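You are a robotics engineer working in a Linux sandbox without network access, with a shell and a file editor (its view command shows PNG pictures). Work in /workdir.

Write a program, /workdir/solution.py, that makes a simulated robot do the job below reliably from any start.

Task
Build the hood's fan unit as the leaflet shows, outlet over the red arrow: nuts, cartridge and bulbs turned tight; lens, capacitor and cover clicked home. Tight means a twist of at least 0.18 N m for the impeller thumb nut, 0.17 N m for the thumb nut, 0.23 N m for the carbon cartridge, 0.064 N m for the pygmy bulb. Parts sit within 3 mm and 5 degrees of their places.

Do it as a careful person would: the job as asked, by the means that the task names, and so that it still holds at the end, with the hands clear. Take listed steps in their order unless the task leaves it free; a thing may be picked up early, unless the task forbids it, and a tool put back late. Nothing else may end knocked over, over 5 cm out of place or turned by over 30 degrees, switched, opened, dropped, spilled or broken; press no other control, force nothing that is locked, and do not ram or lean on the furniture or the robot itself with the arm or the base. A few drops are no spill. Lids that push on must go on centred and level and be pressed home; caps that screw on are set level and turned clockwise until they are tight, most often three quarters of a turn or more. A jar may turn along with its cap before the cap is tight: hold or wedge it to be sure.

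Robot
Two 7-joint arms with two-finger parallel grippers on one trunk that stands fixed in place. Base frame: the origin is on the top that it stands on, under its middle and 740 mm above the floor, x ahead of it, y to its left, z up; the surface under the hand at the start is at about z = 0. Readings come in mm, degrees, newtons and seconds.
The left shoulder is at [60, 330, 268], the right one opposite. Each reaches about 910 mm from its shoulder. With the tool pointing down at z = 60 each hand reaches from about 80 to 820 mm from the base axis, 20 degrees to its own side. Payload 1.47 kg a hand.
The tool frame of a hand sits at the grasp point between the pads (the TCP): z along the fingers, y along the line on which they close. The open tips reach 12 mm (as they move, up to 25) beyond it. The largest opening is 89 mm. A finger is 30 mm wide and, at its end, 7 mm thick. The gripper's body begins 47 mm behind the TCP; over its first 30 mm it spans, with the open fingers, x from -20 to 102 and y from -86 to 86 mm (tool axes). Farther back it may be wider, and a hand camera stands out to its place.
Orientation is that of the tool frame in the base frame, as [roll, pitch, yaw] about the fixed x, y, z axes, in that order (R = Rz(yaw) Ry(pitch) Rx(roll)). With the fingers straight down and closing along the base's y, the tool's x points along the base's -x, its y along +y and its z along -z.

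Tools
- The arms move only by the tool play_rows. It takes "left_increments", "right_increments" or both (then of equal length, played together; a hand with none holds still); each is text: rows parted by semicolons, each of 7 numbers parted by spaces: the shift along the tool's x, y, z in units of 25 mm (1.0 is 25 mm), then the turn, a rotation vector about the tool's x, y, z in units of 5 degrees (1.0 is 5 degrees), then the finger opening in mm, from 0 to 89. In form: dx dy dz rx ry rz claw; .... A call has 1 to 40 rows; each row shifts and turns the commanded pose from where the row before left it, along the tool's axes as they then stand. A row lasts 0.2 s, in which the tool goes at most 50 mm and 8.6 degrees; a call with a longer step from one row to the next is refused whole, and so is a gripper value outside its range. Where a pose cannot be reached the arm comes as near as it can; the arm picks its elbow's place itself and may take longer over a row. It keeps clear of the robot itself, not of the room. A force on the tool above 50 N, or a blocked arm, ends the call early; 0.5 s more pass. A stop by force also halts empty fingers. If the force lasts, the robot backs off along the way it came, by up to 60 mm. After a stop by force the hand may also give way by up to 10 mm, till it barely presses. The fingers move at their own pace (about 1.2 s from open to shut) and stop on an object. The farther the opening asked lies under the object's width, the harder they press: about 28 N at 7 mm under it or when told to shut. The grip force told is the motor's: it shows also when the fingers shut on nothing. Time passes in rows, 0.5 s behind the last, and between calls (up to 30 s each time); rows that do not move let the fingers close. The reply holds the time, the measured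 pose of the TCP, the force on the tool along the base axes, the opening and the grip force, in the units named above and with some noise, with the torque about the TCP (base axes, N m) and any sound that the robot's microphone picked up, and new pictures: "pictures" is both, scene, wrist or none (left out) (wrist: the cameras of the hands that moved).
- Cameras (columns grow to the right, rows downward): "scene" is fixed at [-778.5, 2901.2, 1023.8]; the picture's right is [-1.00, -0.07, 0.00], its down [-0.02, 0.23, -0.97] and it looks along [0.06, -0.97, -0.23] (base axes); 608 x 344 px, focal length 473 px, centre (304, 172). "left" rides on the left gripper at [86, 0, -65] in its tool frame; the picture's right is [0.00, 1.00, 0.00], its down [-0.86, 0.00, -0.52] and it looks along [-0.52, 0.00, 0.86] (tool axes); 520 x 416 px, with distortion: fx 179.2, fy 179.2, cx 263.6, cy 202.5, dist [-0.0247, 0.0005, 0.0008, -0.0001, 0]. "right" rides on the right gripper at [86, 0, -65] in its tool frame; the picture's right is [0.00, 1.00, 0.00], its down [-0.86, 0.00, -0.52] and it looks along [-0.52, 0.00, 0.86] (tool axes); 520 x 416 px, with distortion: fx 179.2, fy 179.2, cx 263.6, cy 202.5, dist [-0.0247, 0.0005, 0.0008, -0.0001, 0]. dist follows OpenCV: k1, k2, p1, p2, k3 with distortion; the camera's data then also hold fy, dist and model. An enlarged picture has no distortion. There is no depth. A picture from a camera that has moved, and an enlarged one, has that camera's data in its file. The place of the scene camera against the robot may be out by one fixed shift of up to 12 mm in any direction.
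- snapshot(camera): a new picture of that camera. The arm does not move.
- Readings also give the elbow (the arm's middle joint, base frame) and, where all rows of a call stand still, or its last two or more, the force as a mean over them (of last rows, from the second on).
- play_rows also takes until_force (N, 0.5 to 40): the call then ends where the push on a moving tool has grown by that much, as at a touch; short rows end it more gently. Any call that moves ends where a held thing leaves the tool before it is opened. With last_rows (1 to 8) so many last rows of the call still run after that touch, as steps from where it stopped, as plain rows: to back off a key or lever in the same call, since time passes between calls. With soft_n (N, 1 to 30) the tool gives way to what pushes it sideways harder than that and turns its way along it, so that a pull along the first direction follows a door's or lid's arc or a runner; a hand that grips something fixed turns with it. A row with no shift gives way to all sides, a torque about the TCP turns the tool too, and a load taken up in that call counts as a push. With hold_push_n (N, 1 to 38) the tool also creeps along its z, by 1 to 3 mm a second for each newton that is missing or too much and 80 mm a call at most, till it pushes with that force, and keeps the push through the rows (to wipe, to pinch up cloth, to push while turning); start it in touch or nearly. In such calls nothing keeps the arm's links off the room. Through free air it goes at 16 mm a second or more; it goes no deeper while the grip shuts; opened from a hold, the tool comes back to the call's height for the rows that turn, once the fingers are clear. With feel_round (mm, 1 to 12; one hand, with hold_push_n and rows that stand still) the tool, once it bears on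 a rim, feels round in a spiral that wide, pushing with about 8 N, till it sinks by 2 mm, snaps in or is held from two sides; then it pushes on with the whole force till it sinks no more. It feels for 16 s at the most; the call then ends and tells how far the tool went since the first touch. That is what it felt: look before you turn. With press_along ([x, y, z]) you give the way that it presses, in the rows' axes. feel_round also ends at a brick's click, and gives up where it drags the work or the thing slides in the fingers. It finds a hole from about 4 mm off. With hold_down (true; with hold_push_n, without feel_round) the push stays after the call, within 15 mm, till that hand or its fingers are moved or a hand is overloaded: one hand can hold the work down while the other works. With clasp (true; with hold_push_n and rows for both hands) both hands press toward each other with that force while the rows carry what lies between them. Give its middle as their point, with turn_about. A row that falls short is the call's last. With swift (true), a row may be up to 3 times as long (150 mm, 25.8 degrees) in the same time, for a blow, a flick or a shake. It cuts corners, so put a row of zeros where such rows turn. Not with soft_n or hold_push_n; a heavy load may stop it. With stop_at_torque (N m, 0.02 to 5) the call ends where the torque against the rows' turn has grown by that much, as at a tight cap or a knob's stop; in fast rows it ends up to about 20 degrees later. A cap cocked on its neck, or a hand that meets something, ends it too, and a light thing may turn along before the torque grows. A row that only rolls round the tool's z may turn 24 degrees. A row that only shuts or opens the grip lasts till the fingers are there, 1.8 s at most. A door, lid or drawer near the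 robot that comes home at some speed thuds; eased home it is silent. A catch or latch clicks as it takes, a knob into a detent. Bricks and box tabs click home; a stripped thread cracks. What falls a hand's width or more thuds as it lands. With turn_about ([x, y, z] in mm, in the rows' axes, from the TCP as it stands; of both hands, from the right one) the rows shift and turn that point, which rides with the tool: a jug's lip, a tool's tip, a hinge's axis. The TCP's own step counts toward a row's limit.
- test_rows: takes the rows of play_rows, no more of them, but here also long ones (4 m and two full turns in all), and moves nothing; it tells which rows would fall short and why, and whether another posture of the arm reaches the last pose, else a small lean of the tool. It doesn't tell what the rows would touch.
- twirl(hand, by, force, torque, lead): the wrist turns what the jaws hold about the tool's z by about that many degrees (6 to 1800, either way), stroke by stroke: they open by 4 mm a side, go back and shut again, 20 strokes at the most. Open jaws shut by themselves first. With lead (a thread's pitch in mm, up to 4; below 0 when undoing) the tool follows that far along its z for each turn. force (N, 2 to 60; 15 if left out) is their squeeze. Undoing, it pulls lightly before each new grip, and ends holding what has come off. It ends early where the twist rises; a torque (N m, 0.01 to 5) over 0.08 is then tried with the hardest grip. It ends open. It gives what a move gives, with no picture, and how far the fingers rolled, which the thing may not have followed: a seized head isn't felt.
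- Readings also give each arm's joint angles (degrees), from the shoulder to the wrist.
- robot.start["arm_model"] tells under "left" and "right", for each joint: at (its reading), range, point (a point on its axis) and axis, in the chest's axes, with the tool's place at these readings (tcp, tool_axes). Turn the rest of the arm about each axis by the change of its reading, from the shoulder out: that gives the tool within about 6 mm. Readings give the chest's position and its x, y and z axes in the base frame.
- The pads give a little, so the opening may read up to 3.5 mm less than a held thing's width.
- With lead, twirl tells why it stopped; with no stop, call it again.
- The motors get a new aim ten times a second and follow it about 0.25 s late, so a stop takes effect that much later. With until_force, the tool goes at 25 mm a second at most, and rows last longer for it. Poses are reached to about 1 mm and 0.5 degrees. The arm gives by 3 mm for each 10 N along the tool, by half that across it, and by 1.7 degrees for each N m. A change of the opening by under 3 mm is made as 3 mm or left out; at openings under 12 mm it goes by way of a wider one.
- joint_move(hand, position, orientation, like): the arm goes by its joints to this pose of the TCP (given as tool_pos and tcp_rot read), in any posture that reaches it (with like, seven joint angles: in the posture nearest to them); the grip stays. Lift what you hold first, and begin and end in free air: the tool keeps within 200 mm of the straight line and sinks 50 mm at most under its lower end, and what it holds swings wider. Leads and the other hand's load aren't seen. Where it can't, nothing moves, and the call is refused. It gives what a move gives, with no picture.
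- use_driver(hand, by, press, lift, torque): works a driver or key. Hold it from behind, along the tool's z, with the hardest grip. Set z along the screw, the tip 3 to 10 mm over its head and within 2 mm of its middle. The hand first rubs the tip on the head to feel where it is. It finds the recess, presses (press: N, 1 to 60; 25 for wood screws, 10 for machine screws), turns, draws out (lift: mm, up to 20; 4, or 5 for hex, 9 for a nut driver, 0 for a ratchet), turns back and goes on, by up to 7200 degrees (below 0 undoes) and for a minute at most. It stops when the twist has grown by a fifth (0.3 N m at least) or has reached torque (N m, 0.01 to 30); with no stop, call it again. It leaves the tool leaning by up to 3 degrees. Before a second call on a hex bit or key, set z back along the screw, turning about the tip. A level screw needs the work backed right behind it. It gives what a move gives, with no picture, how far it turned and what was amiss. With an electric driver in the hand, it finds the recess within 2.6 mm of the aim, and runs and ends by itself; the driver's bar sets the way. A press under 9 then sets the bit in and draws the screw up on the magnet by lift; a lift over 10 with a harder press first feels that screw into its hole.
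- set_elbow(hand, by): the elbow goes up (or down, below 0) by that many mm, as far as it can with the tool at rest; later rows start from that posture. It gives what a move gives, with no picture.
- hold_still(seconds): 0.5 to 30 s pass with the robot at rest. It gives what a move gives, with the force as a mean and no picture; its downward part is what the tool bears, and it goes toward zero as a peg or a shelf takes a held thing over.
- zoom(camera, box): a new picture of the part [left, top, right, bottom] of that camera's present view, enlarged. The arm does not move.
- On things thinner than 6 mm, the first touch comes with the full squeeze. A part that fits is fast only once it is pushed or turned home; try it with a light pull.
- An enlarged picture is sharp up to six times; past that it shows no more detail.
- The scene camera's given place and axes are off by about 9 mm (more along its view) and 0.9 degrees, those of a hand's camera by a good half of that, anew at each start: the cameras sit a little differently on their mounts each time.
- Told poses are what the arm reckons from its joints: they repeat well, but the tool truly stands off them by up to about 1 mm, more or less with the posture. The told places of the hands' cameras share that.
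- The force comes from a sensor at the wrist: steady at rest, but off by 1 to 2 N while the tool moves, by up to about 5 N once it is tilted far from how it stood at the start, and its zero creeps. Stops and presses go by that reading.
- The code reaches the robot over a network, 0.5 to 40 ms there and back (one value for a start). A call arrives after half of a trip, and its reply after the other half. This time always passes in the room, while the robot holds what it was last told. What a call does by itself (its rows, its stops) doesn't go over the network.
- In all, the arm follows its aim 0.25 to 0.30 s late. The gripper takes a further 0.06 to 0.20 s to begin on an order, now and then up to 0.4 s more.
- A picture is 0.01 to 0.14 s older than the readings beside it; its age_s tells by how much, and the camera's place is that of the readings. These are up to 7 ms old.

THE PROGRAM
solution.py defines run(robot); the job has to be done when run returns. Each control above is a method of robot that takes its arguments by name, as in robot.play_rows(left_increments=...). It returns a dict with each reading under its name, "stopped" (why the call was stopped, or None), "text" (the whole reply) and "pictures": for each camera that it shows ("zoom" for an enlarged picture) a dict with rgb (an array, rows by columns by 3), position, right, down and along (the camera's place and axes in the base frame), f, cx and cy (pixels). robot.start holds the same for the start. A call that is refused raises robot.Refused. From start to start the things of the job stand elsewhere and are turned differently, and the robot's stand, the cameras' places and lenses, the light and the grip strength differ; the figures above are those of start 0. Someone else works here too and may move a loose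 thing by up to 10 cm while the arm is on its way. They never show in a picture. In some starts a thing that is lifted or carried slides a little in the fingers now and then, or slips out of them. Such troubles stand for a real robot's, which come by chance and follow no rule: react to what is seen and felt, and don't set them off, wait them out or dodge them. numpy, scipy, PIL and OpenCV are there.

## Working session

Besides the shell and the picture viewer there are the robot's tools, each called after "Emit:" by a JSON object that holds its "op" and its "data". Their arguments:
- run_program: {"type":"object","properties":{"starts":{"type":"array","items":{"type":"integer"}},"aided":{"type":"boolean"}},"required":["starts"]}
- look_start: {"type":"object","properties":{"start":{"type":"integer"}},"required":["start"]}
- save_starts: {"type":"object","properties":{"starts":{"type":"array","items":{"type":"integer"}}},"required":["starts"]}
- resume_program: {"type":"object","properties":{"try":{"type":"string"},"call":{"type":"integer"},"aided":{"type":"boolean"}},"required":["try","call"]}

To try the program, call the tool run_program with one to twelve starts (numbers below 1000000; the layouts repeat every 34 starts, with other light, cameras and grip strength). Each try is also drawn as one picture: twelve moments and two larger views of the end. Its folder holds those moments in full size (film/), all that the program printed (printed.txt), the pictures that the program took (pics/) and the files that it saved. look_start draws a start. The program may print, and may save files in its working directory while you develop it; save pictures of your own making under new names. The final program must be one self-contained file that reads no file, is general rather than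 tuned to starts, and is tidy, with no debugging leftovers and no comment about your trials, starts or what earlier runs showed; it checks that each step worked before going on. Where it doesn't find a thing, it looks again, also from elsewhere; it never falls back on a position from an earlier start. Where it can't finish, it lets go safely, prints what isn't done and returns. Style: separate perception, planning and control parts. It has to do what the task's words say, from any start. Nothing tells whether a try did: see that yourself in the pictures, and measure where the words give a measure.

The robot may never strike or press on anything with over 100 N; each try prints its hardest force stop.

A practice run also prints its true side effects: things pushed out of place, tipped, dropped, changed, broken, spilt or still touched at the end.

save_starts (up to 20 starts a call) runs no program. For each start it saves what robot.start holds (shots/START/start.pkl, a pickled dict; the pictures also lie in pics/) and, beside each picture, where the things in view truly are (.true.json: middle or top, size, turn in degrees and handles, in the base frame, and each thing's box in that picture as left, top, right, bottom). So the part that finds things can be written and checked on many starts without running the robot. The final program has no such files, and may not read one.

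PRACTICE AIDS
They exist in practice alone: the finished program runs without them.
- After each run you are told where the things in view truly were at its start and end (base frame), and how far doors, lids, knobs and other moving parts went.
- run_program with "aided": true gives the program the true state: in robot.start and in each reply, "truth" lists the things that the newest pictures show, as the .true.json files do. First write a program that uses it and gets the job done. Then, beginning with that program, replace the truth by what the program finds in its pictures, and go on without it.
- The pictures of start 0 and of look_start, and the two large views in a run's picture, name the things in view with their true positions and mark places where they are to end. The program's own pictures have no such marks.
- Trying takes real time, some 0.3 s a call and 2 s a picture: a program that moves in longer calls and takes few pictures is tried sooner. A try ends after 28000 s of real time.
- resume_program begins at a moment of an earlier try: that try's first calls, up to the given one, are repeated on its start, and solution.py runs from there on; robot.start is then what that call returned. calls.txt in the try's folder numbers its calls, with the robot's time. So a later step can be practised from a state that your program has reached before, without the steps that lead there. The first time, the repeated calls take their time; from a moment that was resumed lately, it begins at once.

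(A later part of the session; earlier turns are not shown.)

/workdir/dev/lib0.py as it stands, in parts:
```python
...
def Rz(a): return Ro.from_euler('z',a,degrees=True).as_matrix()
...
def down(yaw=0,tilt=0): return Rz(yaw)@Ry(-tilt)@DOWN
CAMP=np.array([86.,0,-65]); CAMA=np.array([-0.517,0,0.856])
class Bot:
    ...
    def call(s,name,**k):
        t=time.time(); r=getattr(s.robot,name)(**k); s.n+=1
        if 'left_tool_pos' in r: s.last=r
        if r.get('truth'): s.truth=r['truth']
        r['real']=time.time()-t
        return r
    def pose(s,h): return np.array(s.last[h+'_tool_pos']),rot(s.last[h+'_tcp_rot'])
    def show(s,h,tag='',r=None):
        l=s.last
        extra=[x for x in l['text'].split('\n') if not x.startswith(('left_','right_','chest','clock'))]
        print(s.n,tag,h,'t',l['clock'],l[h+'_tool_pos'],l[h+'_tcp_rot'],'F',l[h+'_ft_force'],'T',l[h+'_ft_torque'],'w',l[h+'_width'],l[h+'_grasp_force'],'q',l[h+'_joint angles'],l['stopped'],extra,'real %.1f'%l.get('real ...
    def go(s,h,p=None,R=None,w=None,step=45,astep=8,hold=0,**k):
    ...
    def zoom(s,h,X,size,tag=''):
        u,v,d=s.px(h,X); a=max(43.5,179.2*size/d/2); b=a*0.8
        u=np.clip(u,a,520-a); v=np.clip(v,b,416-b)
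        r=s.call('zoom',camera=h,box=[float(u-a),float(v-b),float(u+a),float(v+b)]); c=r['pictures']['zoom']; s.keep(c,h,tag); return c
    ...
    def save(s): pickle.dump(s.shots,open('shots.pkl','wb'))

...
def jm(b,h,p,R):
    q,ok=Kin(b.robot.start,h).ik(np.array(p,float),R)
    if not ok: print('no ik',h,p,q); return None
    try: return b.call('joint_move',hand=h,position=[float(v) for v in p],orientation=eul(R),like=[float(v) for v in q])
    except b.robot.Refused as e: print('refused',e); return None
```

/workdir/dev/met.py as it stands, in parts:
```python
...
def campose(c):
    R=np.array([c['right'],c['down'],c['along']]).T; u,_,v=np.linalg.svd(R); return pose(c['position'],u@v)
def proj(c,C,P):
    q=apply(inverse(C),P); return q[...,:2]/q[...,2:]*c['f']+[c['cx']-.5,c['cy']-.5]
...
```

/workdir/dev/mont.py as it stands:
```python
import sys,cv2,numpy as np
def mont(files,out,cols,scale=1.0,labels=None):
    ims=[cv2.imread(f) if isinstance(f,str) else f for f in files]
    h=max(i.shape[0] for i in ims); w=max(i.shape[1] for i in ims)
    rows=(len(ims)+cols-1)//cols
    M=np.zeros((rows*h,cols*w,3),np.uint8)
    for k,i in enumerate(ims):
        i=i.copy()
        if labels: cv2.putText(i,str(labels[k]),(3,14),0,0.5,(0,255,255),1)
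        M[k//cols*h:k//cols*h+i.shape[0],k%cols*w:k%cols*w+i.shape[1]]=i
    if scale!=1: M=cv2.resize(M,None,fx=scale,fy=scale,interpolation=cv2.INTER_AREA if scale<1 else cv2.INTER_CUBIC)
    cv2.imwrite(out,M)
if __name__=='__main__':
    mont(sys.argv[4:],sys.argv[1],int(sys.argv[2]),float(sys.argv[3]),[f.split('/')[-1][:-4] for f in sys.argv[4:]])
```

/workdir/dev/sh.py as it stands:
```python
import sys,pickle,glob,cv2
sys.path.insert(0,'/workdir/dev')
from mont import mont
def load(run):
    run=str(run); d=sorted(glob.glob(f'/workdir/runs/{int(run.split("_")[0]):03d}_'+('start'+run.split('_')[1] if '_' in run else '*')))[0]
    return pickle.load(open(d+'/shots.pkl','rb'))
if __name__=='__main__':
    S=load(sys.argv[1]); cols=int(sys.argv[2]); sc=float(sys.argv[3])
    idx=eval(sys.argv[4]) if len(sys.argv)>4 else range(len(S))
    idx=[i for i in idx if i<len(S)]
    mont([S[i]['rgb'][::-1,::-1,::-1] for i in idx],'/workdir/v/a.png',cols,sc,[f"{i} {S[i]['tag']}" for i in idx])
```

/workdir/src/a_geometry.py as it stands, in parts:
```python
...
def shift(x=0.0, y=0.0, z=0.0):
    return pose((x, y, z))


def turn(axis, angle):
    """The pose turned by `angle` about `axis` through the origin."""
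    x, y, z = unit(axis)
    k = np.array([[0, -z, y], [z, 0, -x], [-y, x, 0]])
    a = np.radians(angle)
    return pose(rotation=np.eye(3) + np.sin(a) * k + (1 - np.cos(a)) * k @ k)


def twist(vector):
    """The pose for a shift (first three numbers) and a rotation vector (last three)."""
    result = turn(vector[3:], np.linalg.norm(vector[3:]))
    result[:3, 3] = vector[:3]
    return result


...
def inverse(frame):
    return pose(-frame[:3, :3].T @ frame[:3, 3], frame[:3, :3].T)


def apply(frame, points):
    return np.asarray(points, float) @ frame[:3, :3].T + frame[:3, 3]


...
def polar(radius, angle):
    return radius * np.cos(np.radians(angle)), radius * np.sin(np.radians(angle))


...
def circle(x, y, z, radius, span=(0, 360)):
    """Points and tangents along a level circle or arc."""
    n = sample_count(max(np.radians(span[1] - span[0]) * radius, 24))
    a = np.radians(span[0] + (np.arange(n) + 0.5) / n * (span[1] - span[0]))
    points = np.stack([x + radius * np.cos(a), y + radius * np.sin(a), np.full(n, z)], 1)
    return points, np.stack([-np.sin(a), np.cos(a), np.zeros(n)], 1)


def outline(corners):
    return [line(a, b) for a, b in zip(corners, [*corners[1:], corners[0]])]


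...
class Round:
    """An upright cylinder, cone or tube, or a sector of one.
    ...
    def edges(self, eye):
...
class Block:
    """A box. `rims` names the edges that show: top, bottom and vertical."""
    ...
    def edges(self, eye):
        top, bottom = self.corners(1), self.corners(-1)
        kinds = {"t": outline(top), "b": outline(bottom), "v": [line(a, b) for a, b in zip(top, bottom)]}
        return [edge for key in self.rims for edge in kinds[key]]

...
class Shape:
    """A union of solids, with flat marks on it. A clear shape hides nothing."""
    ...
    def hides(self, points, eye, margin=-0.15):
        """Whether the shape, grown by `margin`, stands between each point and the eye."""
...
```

View /workdir/v/a.png

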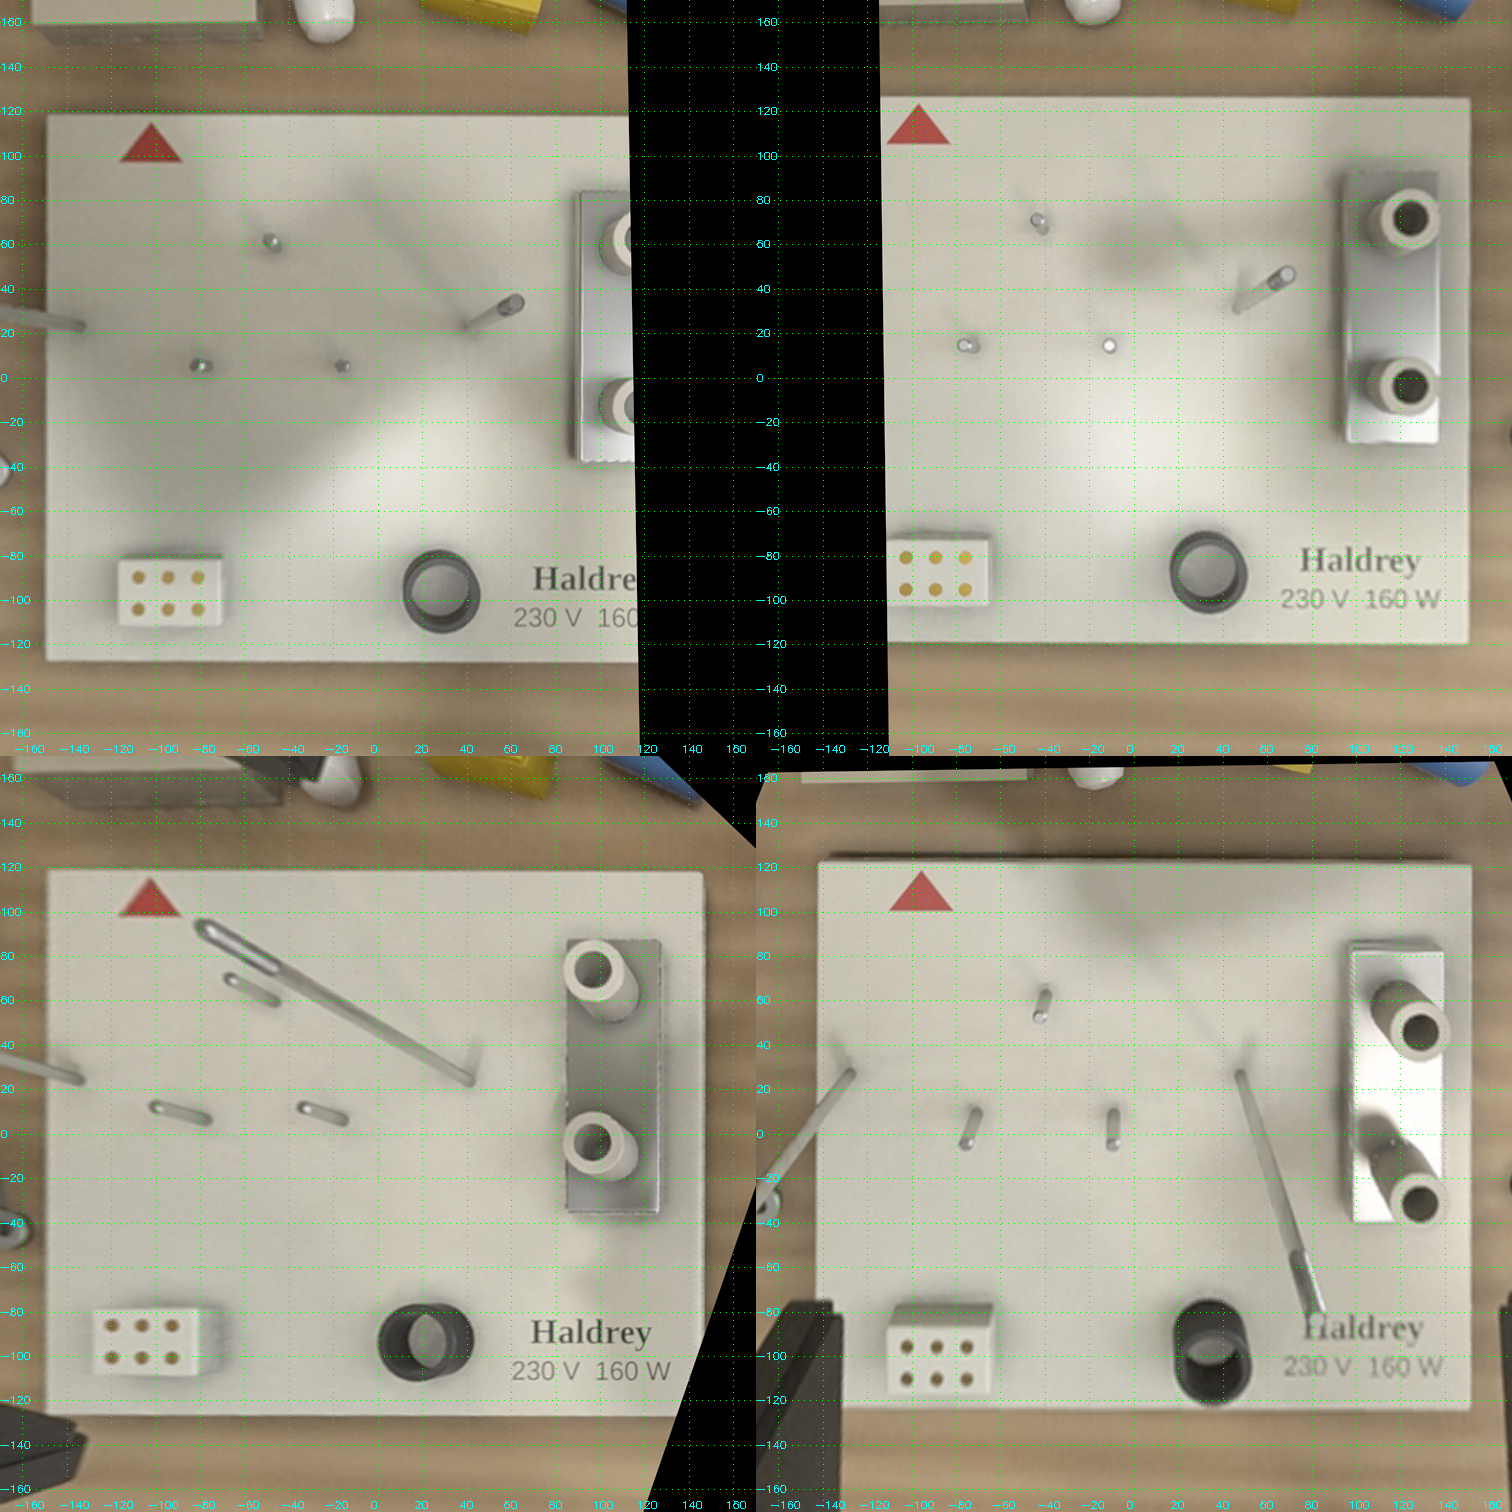

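```bash
cd /workdir; cat >> dev/met.py <<'E'

G.sample_count=lambda L: 40
def smooth(c):
    if 'sm' not in c: c['sm']=cv2.GaussianBlur(np.sqrt(c['rgb'].astype(np.float32)/255+0.01),(0,0),0.9)
    return c['sm']
def peaks(c,uv,n,rad,K=3):
    s=np.arange(-rad-1,rad+1.01,0.5); t=np.stack([-n[:,1],n[:,0]],1); prof=0
    for k in(-1.5,0,1.5):
        g=(uv[:,None]+s[None,:,None]*n[:,None]+k*t[:,None]).astype(np.float32)
        prof=prof+cv2.remap(smooth(c),g[...,0],g[...,1],cv2.INTER_LINEAR,borderMode=cv2.BORDER_REPLICATE)/3
    e=np.linalg.norm(prof[:,2:]-prof[:,:-2],axis=2); s=s[1:-1]
    a,b,d=e[:,:-2],e[:,1:-1],e[:,2:]
    pk=np.where((b>a)&(b>=d),b,0); off=s[1:-1]+0.25*(a-d)/np.minimum(a-2*b+d,-1e-9)
    i=np.argsort(-pk,1)[:,:K]
    return np.take_along_axis(off,i,1),np.take_along_axis(pk,i,1)
def fit(shots,build,par,place,x0,prior,sig=(6,4,2.5,1.5,1,0.8,0.8),fixed=(),psig=3.0,verbose=True):
    """place(x,i)->(camera pose, object pose); par dict of dims; prior sigma for x"""
    keys=[k for k in par if k not in fixed]; v0=np.r_[x0,[par[k] for k in keys]]; v=v0.copy(); nx=len(x0)
    pr=np.r_[prior,[psig]*len(keys)]
    def P(v): return {**par,**dict(zip(keys,v[nx:]))}
    for sg in sig:
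        H=np.diag(1/pr**2); g=(v0-v)/pr**2; stats=[]
        shapes=[build(P(v))]+[build(P(v+0.01*np.eye(len(v))[j])) for j in range(nx,len(v))]
        for i,c in enumerate(shots):
            C,F=place(v[:nx],i); eye=apply(inverse(F),C[:3,3]); pts,tan=shapes[0].edges(eye)
            uv=proj(c,C,apply(F,pts)); t=proj(c,C,apply(F,pts+0.1*tan))-uv; L=np.linalg.norm(t,axis=1); n=np.stack([-t[:,1],t[:,0]],1)/L[:,None]
            ok=(uv>4).all(1)&(uv<[515,411]).all(1)&(apply(inverse(C)@F,pts)[:,2]>20)
            if not shapes[0].clear: ok[ok]=~shapes[0].hides(pts[ok],eye)
            sc=c['f']/np.linalg.norm(pts-eye,axis=1)
            ok&=L>0.03*sc
            if ok.sum()<5: continue
            uv,n,sc=uv[ok],n[ok],sc[ok]; s=np.maximum(sg*sc*0.6,min(sg,1.5))
            off,st=peaks(c,uv,n,int(min(40,2.5*s.max()+1)),4)
            w=np.minimum(st,0.04)*(st>0.008)*np.exp(-0.5*(off/s[:,None])**2); ws=w.sum(1)
            r=(w*off).sum(1)/(ws+1e-9); W=ws/(ws+0.01)/s**2*0.2
            J=np.zeros((len(uv),len(v)))
            for j in range(nx):
                C2,F2=place(v[:nx]+0.01*np.eye(nx)[j],i)
                if np.array_equal(C2,C) and np.array_equal(F2,F): continue
                J[:,j]=((proj(c,C2,apply(F2,pts[ok]))-uv)*n).sum(1)/0.01
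            for j in range(nx,len(v)):
                p2=shapes[1+j-nx].edges(eye)[0]
                if len(p2)==len(pts): J[:,j]=((proj(c,C,apply(F,p2[ok]))-uv)*n).sum(1)/0.01
            H+=J.T@(J*W[:,None]); g+=J.T@(W*r); stats.append((ws>0.01).mean())
            c['draw']=(uv,ws>0.01)
        v=v+np.linalg.solve(H,g)*(1.3 if sg>1 else 1)
    sd=np.sqrt(np.diag(np.linalg.inv(H)))
    if verbose: print('inl',np.array(stats)); print({k:(round(float(a),2),round(float(b),2)) for k,a,b in zip(keys,v[nx:],sd[nx:])})
    return v[:nx],P(v)
def drawn(c,s=1):
    im=cv2.resize((255*(c['rgb'][...,::-1]/255.)**0.7).astype(np.uint8),None,fx=s,fy=s,interpolation=cv2.INTER_CUBIC)
    if 'draw' in c:
        for (u,v),ok in zip(*c['draw']): im[int((v+.5)*s),int((u+.5)*s)]=(0,255,0) if ok else (0,0,255)
    return im[::-1,::-1].copy()
E
cat > dev/m_plate.py <<'E'
from met import *
S=load('6_1')
def build(p):
    z=p['z']; fx,fy=p['fx'],p['fy']
    s=[Block((300,250),0,z,rims='t')]
    for a in(90,210,330): s.append(Round(p['sr'],z,p['sz'],np.add((fx,fy),polar(p['sR'],a)),rims='b'))
    for d in(-1,1): s.append(Round(p['rr'],z,p['rz'],(fx+d*p['rR'],fy),rims='b'))
    s.append(Block((p['lw'],p['ll']),z,p['lz'],(p['lx'],p['ly']),rims='tv'))
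    for d in(-1,1): s.append(Round(p['kr'],p['lz'],p['kz'],(p['kx'],p['ky']+d*p['kd']),bore=p['kb']))
    s.append(Block((p['tw'],p['tl']),z,p['tz'],(p['tx'],p['ty']),rims='tv'))
    s.append(Round(p['cr'],z,p['cz'],(p['cx'],p['cy']),bore=p['cb']))
    m=[circle(p['dx0']+i*p['dx'],p['dy0']+j*p['dy'],p['dz'],p['dr']) for i in(-1,0,1) for j in(-1,1)]
    m+=outline([(p['ax']-p['aw'],p['ay0'],z),(p['ax']+p['aw'],p['ay0'],z),(p['ax'],p['ay1'],z)])
    return Shape(s,m)
par=dict(z=6,fx=-45,fy=28,sr=3,sz=26,sR=37,rr=3,rz=118,rR=90,lw=43,ll=122,lz=12,lx=115,ly=28,kr=13,kz=32,kx=115,ky=28,kd=37,kb=7.5,tw=46,tl=30,tz=20,tx=-90,ty=-90,cr=17,cz=20,cx=30,cy=-90,cb=13,dx0=-90,dy0=-90,dx=13,dy=7,dz=20.3,dr=3,ax=-101,aw=14,ay0=103,ay1=121)
if __name__=='__main__':
    def place(x,i): return campose(S[i])@twist(x[:6]),shift(337+x[6],-220+x[7],x[9])@turn(Z,-91+x[8])
    x,p=fit(S,build,par,place,np.zeros(10),[5,5,5,.6,.6,.6,1,1,1,0.3],sig=(10,10,8,8,6,6,4,4),fixed=list(par)); print(x)
    def place2(x,i): return campose(S[i])@twist(x[10+i//6*6:16+i//6*6])@twist(x[:6]),shift(337+x[6],-220+x[7],x[9])@turn(Z,-91+x[8])
    x,p=fit(S,build,par,place2,np.r_[x,np.zeros(30)],[5,5,5,.6,.6,.6,1,1,1,0.3]+[.5,.5,.5,.1,.1,.1]*5,sig=(4,4,3,3,2,2,1.5,1.5,1,1,0.7,0.7)); print(x[:10],x[10:].reshape(-1,6))
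    mont([drawn(S[i]) for i in (0,12,13,14,15,16,18,24,28)],'/workdir/v/a.png',3,1.2)
E
cd dev; time python3 m_plate.py
```

```text
inl [1.   1.   0.99 1.   0.99 1.   0.98 1.   0.98 1.   0.96 1.   1.   1.   0.98 1.   1.   0.99 0.96 1.   0.96 1.   0.86 1.   0.98 1.   0.98 1.   0.96 1.  ]
{}
[-5.16 -0.66 -6.84 -0.12  0.21 -0.11  0.02  0.12  0.2   0.64]
inl [0.93 0.72 0.95 0.99 0.81 0.97 0.9  0.84 0.93 0.98 0.89 0.86 0.93 0.95 0.93 0.95 0.91 0.97 0.91 0.96 0.94 0.98 0.93 0.93 0.92 0.88 0.97 0.97 0.9  0.96]
{'z': (6.73, 1.13), 'fx': (-45.39, 0.08), 'fy': (28.27, 0.06), 'sr': (2.95, 0.02), 'sz': (26.0, 3.0), 'sR': (36.12, 0.04), 'rr': (2.87, 0.03), 'rz': (118.0, 3.0), 'rR': (89.33, 0.05), 'lw': (40.95, 0.09), 'll': (120.78, 0.08), 'lz': (14.94, 1.13), 'lx': (112.23, 0.09), 'ly': (28.39, 0.07), 'kr': (12.41, 0.03), 'kz': (35.11, 1.13), 'kx': (112.19, 0.09), 'ky': (28.3, 0.07), 'kd': (35.12, 0.03), 'kb': (7.55, 0.05), 'tw': (45.15, 0.08), 'tl': (29.19, 0.07), 'tz': (17.98, 1.13), 'tx': (-90.39, 0.09), 'ty': (-90.17, 0.07), 'cr': (16.77, 0.03), 'cz': (21.02, 1.13), 'cx': (29.9, 0.09), 'cy': (-90.15, 0.07), 'cb': (13.09, 0.06), 'dx0': (-90.55, 0.09), 'dy0': (-90.19, 0.08), 'dx': (13.04, 0.04), 'dy': (7.03, 0.03), 'dz': (19.34, 1.13), 'dr': (2.83, 0.02), 'ax': (-102.64, 0.09), 'aw': (14.89, 0.1), 'ay0': (103.09, 0.08), 'ay1': (121.72, 0.14)}
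[-4.71  0.8  -7.41  0.04  0.13 -0.06 -0.52 -0.71 -0.1   0.69] [[-0.12  0.39  0.46 -0.08  0.03  0.01]
 [ 0.19  0.56 -0.07 -0.04 -0.03 -0.01]
 [ 0.06 -0.55  0.06  0.03 -0.02 -0.02]
 [ 0.03 -0.17 -0.48  0.1  -0.02  0.01]
 [-0.15 -0.21  0.04 -0.    0.04 -0.  ]]
real	0m30.857s
user	0m56.178s
sys	0m0.240s
```

View /workdir/v/a.png

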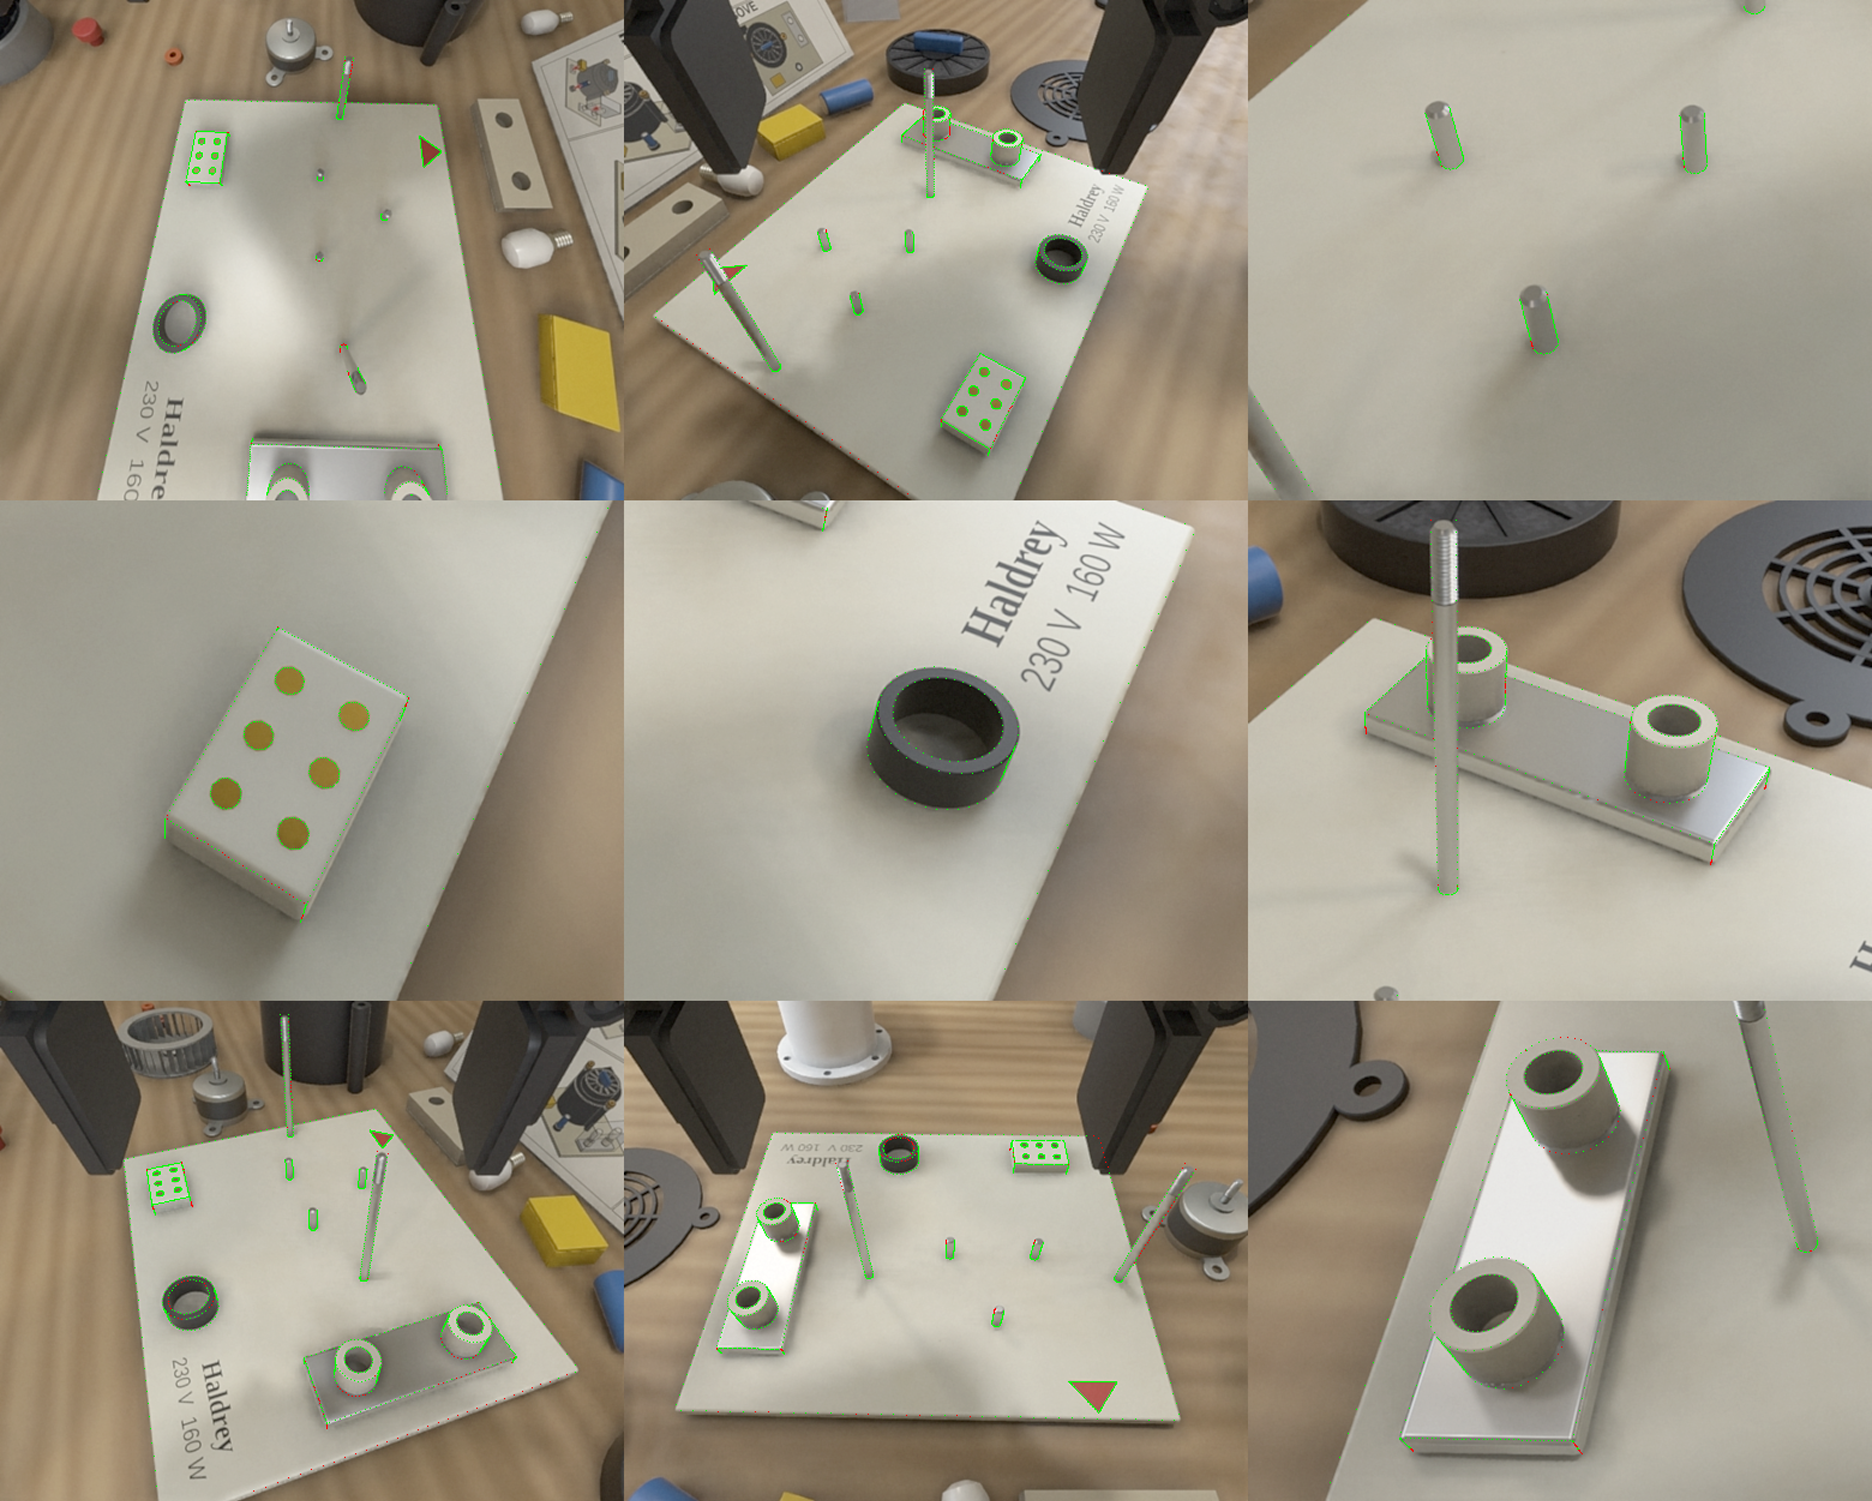

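```bash
cd /workdir; cat > solution.py <<'E'
import sys; sys.path.insert(0,'/workdir/dev')
from lib0 import *
def view(b,h,X,dist,yaw,elev,off=0):
    R=down(yaw,59-elev+off); a=Rz(yaw)@np.array([np.cos(np.radians(elev)),0,-np.sin(np.radians(elev))])
    p=np.array(X,float)-a*dist-R@CAMP
    return jm(b,h,p,R)
def run(robot):
    b=Bot(robot); T={}; t0=time.time(); print('begin',t0)
    for t in robot.start['truth']: T.setdefault(t['name'],[]).append(np.array(t['centre']))
    home={'left':([300,660,330],down(120)),'right':([300,-560,330],down(-120))}
    X=T['fan plate'][0]*[1,1,0]
    for h in home: jm(b,h,*home[h]); b.show(h)
    def part(h,X,name,size,views):
        for d,yaw,el,off in views:
            if view(b,h,X,d,yaw,el,off):
                b.call('hold_still',seconds=0.5); b.show(h,name); r=b.zoom(h,X,size,name)
    h='left'
    part(h,X,'plate',470,[(350,90,75,16),(350,45,59,0),(350,135,59,0),(350,180,65,6),(350,-135,59,0),(350,-90,75,16),(350,-45,59,0),(380,-90,40,0),(380,90,45,0),(450,-90,65,6)])
    part(h,[533,316,25],'holder',130,[(260,-90,45,0),(260,-45,60,0)])
    part(h,[527,212,11],'cover',90,[(240,-90,45,0),(240,-45,60,0)])
    part(h,[258,585,14],'rednut',60,[(230,-90,25,-20)])
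    part(h,[322,507,30],'motor',110,[(250,-90,25,-20)])
    part(h,[127,575,18],'impeller',140,[(270,180,28,-18)])
    part(h,[524,665,45],'housing',270,[(330,90,65,6)])
    jm(b,h,*home[h]); h='right'
    part(h,X,'plate',470,[(350,90,75,16),(350,30,59,0),(350,135,59,0),(400,90,45,0),(350,0,65,6)])
    part(h,[272,-199,9],'nut',60,[(220,120,22,-22)])
    part(h,[304,10,11],'guard',100,[(250,110,25,-20)])
    part(h,[629,2,12],'cap',80,[(250,-70,45,0),(250,30,70,10)])
    jm(b,h,[350,-60,200],down(90)); 
    for w in (89,60,30,10,0):
        b.go(h,w=w); b.call('hold_still',seconds=0.5); b.show(h,'fingers'); 
        p,R=b.pose(h); b.zoom(h,p,150,'fing%d'%w)
    def raw(row,n=1,**k):
        r=b.call('play_rows',right_increments=';'.join([row]*n),**k); b.show(h,row)
    for i in range(3): raw('0 0 0 0 0 0 30')
    for i in range(4): raw('0.008 0 0 0 0 0 30')
    for i in range(4): raw('-0.008 0 0 0 0 0 30')
    raw('1.8 0 0 0 0 0 30',3); raw('0 0 0 0 0 0 30'); raw('0 0 0 0 0 0 30')
    raw('-1.8 0 0 0 0 0 30',3); raw('0 0 0 0 0 0 30'); raw('0 0 0 0 0 0 30')
    for i in range(3): raw('0 0 0 0 0 0.04 30')
    r=b.call('snapshot',camera='right'); print(r.keys())
    print(b.call('test_rows',right_increments='0 0 -40 0 0 0 30'))
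    b.save(); print('end',time.time(),time.time()-t0)
E
```

```text
(no output)
```

Emit:
{"op": "run_program", "data": {"starts": [0], "aided": true}}

```text
start 0: the program ran to its end; ended at 130 s after 117 calls; force stops 0; side effects: none; picture: runs/007_start0/film.png
truly, at the start (base frame, mm): fan plate middle [321.0, 269.0, 60.0], turned 1.0 degrees; rubber grommet middle [245.0, 531.0, 5.0], turned 72.0 degrees; rubber grommet middle [222.0, 667.0, 5.0], turned -94.0 degrees; rubber grommet middle [376.0, 815.0, 5.0], turned -57.0 degrees; fan motor middle [322.0, 507.0, 30.0], turned 9.0 degrees; impeller middle [127.0, 575.0, 18.0], turned -86.0 degrees; fan housing middle [524.0, 665.0, 45.0], turned -110.0 degrees; fan guard middle [304.0, 10.0, 11.0], turned -90.0 degrees; impeller thumb nut middle [258.0, 585.0, 14.0], turned -91.0 degrees; thumb nut middle [272.0, -199.0, 9.0], turned 161.0 degrees; carbon cartridge middle [467.0, 43.0, 20.0], turned -88.0 degrees; pygmy bulb middle [538.0, 344.0, 33.0], turned -100.0 degrees; pygmy bulb middle [427.0, 454.0, 13.0], turned 0.0 degrees; lamp lens middle [483.0, -139.0, 25.0], turned -114.0 degrees; capacitor middle [629.0, 2.0, 12.0], turned 85.0 degrees; terminal cover middle [527.0, 212.0, 11.0], turned 155.0 degrees
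truly, at the end (base frame, mm): fan plate middle [321.0, 269.0, 60.0], turned 1.0 degrees; rubber grommet middle [245.0, 531.0, 5.0], turned 72.0 degrees; rubber grommet middle [206.0, 748.0, 5.0], turned -107.0 degrees; rubber grommet middle [376.0, 815.0, 5.0], turned -57.0 degrees; fan motor middle [322.0, 507.0, 30.0], turned 9.0 degrees; impeller middle [127.0, 575.0, 18.0], turned -86.0 degrees; fan housing middle [524.0, 665.0, 45.0], turned -110.0 degrees; fan guard middle [304.0, 10.0, 11.0], turned -90.0 degrees; impeller thumb nut middle [258.0, 585.0, 14.0], turned -91.0 degrees; thumb nut middle [61.0, 82.0, 9.0], turned -131.0 degrees; thumb nut middle [272.0, -199.0, 9.0], turned 161.0 degrees; carbon cartridge middle [467.0, 43.0, 20.0], turned -88.0 degrees; pygmy bulb middle [538.0, 344.0, 33.0], turned -100.0 degrees; pygmy bulb middle [427.0, 454.0, 13.0], turned 0.0 degrees; lamp lens middle [483.0, -139.0, 25.0], turned -114.0 degrees; capacitor middle [629.0, 2.0, 12.0], turned 85.0 degrees
grees; no clear posture reaches the last pose from here)', 'right hand would fall short': 'row 1 (row 1: the arm is stretched; short by 614.0 mm and 0.0 degrees; no clear posture reaches the last pose from here)', 'truth': [{'name': 'fan plate', 'centre': [321.0, 269.0, 60.0], 'size': [300.0, 250.0, 120.0], 'yaw': 1.0, 'tilt': 0, 'foot_top_z': [0.0, 120.0]}, {'name': 'rubber grommet', 'centre': [245.0, 531.0, 5.0], 'size': [18.0, 17.0, 9.0], 'yaw': 72.0, 'tilt': 0, 'foot_top_z': [0.0, 9.0]}, {'name': 'rubber grommet', 'centre': [206.0, 748.0, 5.0], 'size': [18.0, 17.0, 9.0], 'yaw': -107.0, 'tilt': 0, 'foot_top_z': [0.0, 9.0]}, {'name': 'rubber grommet', 'centre': [376.0, 815.0, 5.0], 'size': [18.0, 17.0, 9.0], 'yaw': -57.0, 'tilt': 0, 'foot_top_z': [0.0, 9.0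]}, {'name': 'fan motor', 'centre': [322.0, 507.0, 30.0], 'size': [80.0, 72.0, 60.0], 'yaw': 9.0, 'tilt': 0, 'foot_top_z': [0.0, 60.0]}, {'name': 'impeller', 'centre': [127.0, 575.0, 18.0], 'size': [110.0, 110.0, 36.0], 'yaw': -86.0, 'tilt': 0, 'foot_top_z': [0.0, 36.0]}, {'name': 'fan housing', 'centre': [524.0, 665.0, 45.0], 'size': [196.0, 167.0, 90.0], 'yaw': -110.0, 'tilt': 0, 'foot_top_z': [0.0, 90.0]}, {'name': 'fan guard', 'centre': [304.0, 10.0, 11.0], 'size': [200.0, 164.0, 22.0], 'yaw': -90.0, 'tilt': 0, 'foot_top_z': [0.0, 22.0]}, {'name': 'impeller thumb nut', 'centre': [258.0, 585.0, 14.0], 'size': [26.0, 26.0, 28.0], 'yaw': -91.0, 'tilt': 0, 'foot_top_z': [0.0, 28.0]}, {'name': 'thumb nut', 'centre': [61.0, 82.0, 9.0], 'size': [25.0, 25.0, 17.0], 'yaw': -131.0, 'tilt': 0, 'foot_top_z': [0.0, 17.0]}, {'name': 'thumb nut', 'centre': [272.0, -199.0, 9.0], 'size': [25.0, 25.0, 17.0], 'yaw': 161.0, 'tilt': 0, 'foot_top_z': [0.0, 17.0]}, {'name': 'carbon cartridge', 'centre': [467.0, 43.0, 20.0], 'size': [120.0, 117.0, 40.0], 'yaw': -88.0, 'tilt': 0, 'foot_top_z': [0.0, 40.0]}, {'name': 'pygmy bulb', 'centre': [538.0, 344.0, 33.0], 'size': [26.0, 26.0, 57.0], 'yaw': -100.0, 'tilt': 0, 'foot_top_z': [4.0, 61.0]}, {'name': 'pygmy bulb', 'centre': [427.0, 454.0, 13.0], 'size': [26.0, 26.0, 57.0], 'yaw': 0.0, 'tilt': 90, 'foot_top_z': [0.0, 26.0]}, {'name': 'lamp lens', 'centre': [483.0, -139.0, 25.0], 'size': [50.0, 130.0, 76.0], 'yaw': -114.0, 'tilt': 90, 'foot_top_z': [0.0, 50.0]}, {'name': 'capacitor', 'centre': [629.0, 2.0, 12.0], 'size': [25.0, 25.0, 52.0], 'yaw': 85.0, 'tilt': 90, 'foot_top_z': [0.0, 25.0]}], 'pictures': {}, 'real': 0.65496826171875}
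end 1798176597.4246254 104.5014054775238
```

```bash
cd /workdir; grep -E 'refused|no ik|fingers|^[0-9]+ [-0-9]' runs/007_start0/printed.txt | cut -c1-130; python3 dev/sh.py 7 5 0.75 '[10,11,12,13,14,15,16,17,23,24,25,26,27,29,31]'
```

```text
refused it found no way there; nothing moved
no ik right [628.43   1.67 180.43] [  30.26   42.25   -0.     63.97    0.     74.78 -179.75]
81 fingers right t 104.8 [350.5, -59.8, 199.9] [-179.9, 0.1, -89.7] F [0.3, 0.2, 0.1] T [-0.03, 0.05, 0.0] w 88.8 0.1 q [41.4, -12
84 fingers right t 107.1 [350.5, -59.8, 199.9] [-179.9, 0.1, -90.2] F [0.3, 0.3, 0.2] T [-0.04, 0.04, 0.0] w 60.0 0.1 q [41.3, -12
87 fingers right t 109.5 [350.5, -59.8, 199.8] [-179.9, 0.1, -90.2] F [0.3, 0.3, 0.2] T [-0.04, 0.04, 0.0] w 30.0 0.1 q [41.3, -12
90 fingers right t 111.7 [350.5, -59.8, 199.8] [-179.9, 0.1, -90.2] F [0.2, 0.1, 0.2] T [-0.02, 0.03, 0.0] w 10.0 0.1 q [41.3, -12
93 fingers right t 113.9 [350.5, -59.8, 199.7] [-179.9, 0.1, -90.2] F [0.2, 0.3, 0.1] T [-0.04, 0.03, 0.0] w 0.0 22.8 q [41.3, -12
95 0 0 0 0 0 0 30 right t 115.2 [350.5, -59.8, 199.7] [-179.9, 0.1, -90.2] F [0.3, 0.2, 0.2] T [-0.03, 0.05, 0.0] w 30.0 0.1 q [41
96 0 0 0 0 0 0 30 right t 116.0 [350.5, -59.8, 199.7] [-179.9, 0.1, -90.2] F [0.3, 0.3, 0.2] T [-0.04, 0.04, 0.0] w 30.0 0.0 q [41
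97 0 0 0 0 0 0 30 right t 116.7 [350.5, -59.8, 199.7] [-179.9, 0.1, -90.2] F [0.2, 0.3, 0.2] T [-0.04, 0.03, 0.0] w 30.0 0.1 q [41
98 0.008 0 0 0 0 0 30 right t 117.5 [350.5, -59.8, 199.7] [-179.9, 0.1, -90.2] F [0.3, 0.2, 0.1] T [-0.04, 0.05, 0.0] w 30.0 0.1 q
99 0.008 0 0 0 0 0 30 right t 118.2 [350.5, -59.8, 199.7] [-179.9, 0.1, -90.2] F [0.2, 0.2, 0.2] T [-0.03, 0.03, 0.0] w 30.0 0.0 q
100 0.008 0 0 0 0 0 30 right t 119.0 [350.7, -60.9, 199.6] [-179.9, 0.1, -90.2] F [0.4, 0.2, -0.1] T [-0.03, 0.05, 0.0] w 30.0 0.1
101 0.008 0 0 0 0 0 30 right t 119.7 [350.6, -60.9, 199.6] [-179.9, 0.1, -90.2] F [0.3, 0.2, -0.1] T [-0.03, 0.05, 0.0] w 30.0 0.0
102 -0.008 0 0 0 0 0 30 right t 120.4 [350.6, -60.9, 199.6] [-179.9, 0.1, -90.2] F [0.3, 0.2, 0.0] T [-0.03, 0.05, 0.0] w 30.0 0.1
103 -0.008 0 0 0 0 0 30 right t 121.2 [350.6, -60.9, 199.6] [-179.9, 0.1, -90.2] F [0.3, 0.2, -0.1] T [-0.02, 0.04, -0.01] w 30.0 
104 -0.008 0 0 0 0 0 30 right t 121.9 [350.5, -59.8, 199.6] [-179.9, 0.1, -90.2] F [0.5, 0.3, -0.1] T [-0.04, 0.06, 0.0] w 30.0 0.
105 -0.008 0 0 0 0 0 30 right t 122.7 [350.5, -59.9, 199.6] [-179.9, 0.1, -90.2] F [0.4, 0.2, -0.1] T [-0.04, 0.05, -0.01] w 30.0 
106 1.8 0 0 0 0 0 30 right t 124.0 [350.2, -195.9, 199.9] [-179.9, 0.2, -90.2] F [0.1, 0.0, -0.2] T [0.01, 0.01, -0.01] w 30.0 0.1
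107 0 0 0 0 0 0 30 right t 124.7 [349.9, -194.7, 199.8] [-179.9, 0.0, -90.2] F [0.1, -0.1, -0.1] T [0.01, 0.02, 0.0] w 30.0 0.0 q 
108 0 0 0 0 0 0 30 right t 125.5 [349.9, -194.7, 199.8] [-179.9, 0.1, -90.2] F [0.2, 0.0, 0.0] T [0.0, 0.03, -0.01] w 30.0 0.0 q [
109 -1.8 0 0 0 0 0 30 right t 126.6 [349.7, -59.5, 199.3] [-179.9, -0.1, -90.1] F [0.3, 0.0, -0.2] T [0.0, 0.03, 0.0] w 30.0 0.1 q
110 0 0 0 0 0 0 30 right t 127.3 [349.6, -60.0, 200.1] [-179.9, 0.1, -90.2] F [0.1, 0.1, -0.3] T [-0.01, 0.01, -0.01] w 30.0 0.1 q
111 0 0 0 0 0 0 30 right t 128.1 [349.6, -60.1, 200.2] [-179.9, 0.1, -90.2] F [0.2, -0.1, -0.4] T [0.01, 0.03, -0.01] w 30.0 0.1 q
112 0 0 0 0 0 0.04 30 right t 128.8 [349.6, -60.1, 200.1] [-179.9, 0.1, -90.2] F [0.2, 0.0, -0.4] T [0.01, 0.02, -0.01] w 30.0 0.0
113 0 0 0 0 0 0.04 30 right t 129.6 [349.6, -60.1, 200.1] [-179.9, 0.1, -90.2] F [0.1, 0.0, -0.4] T [0.0, 0.01, -0.01] w 30.0 0.1 
114 0 0 0 0 0 0.04 30 right t 130.3 [349.6, -60.1, 200.1] [-179.9, 0.1, -90.7] F [0.1, 0.0, -0.4] T [-0.01, 0.0, -0.01] w 30.0 0.1
```

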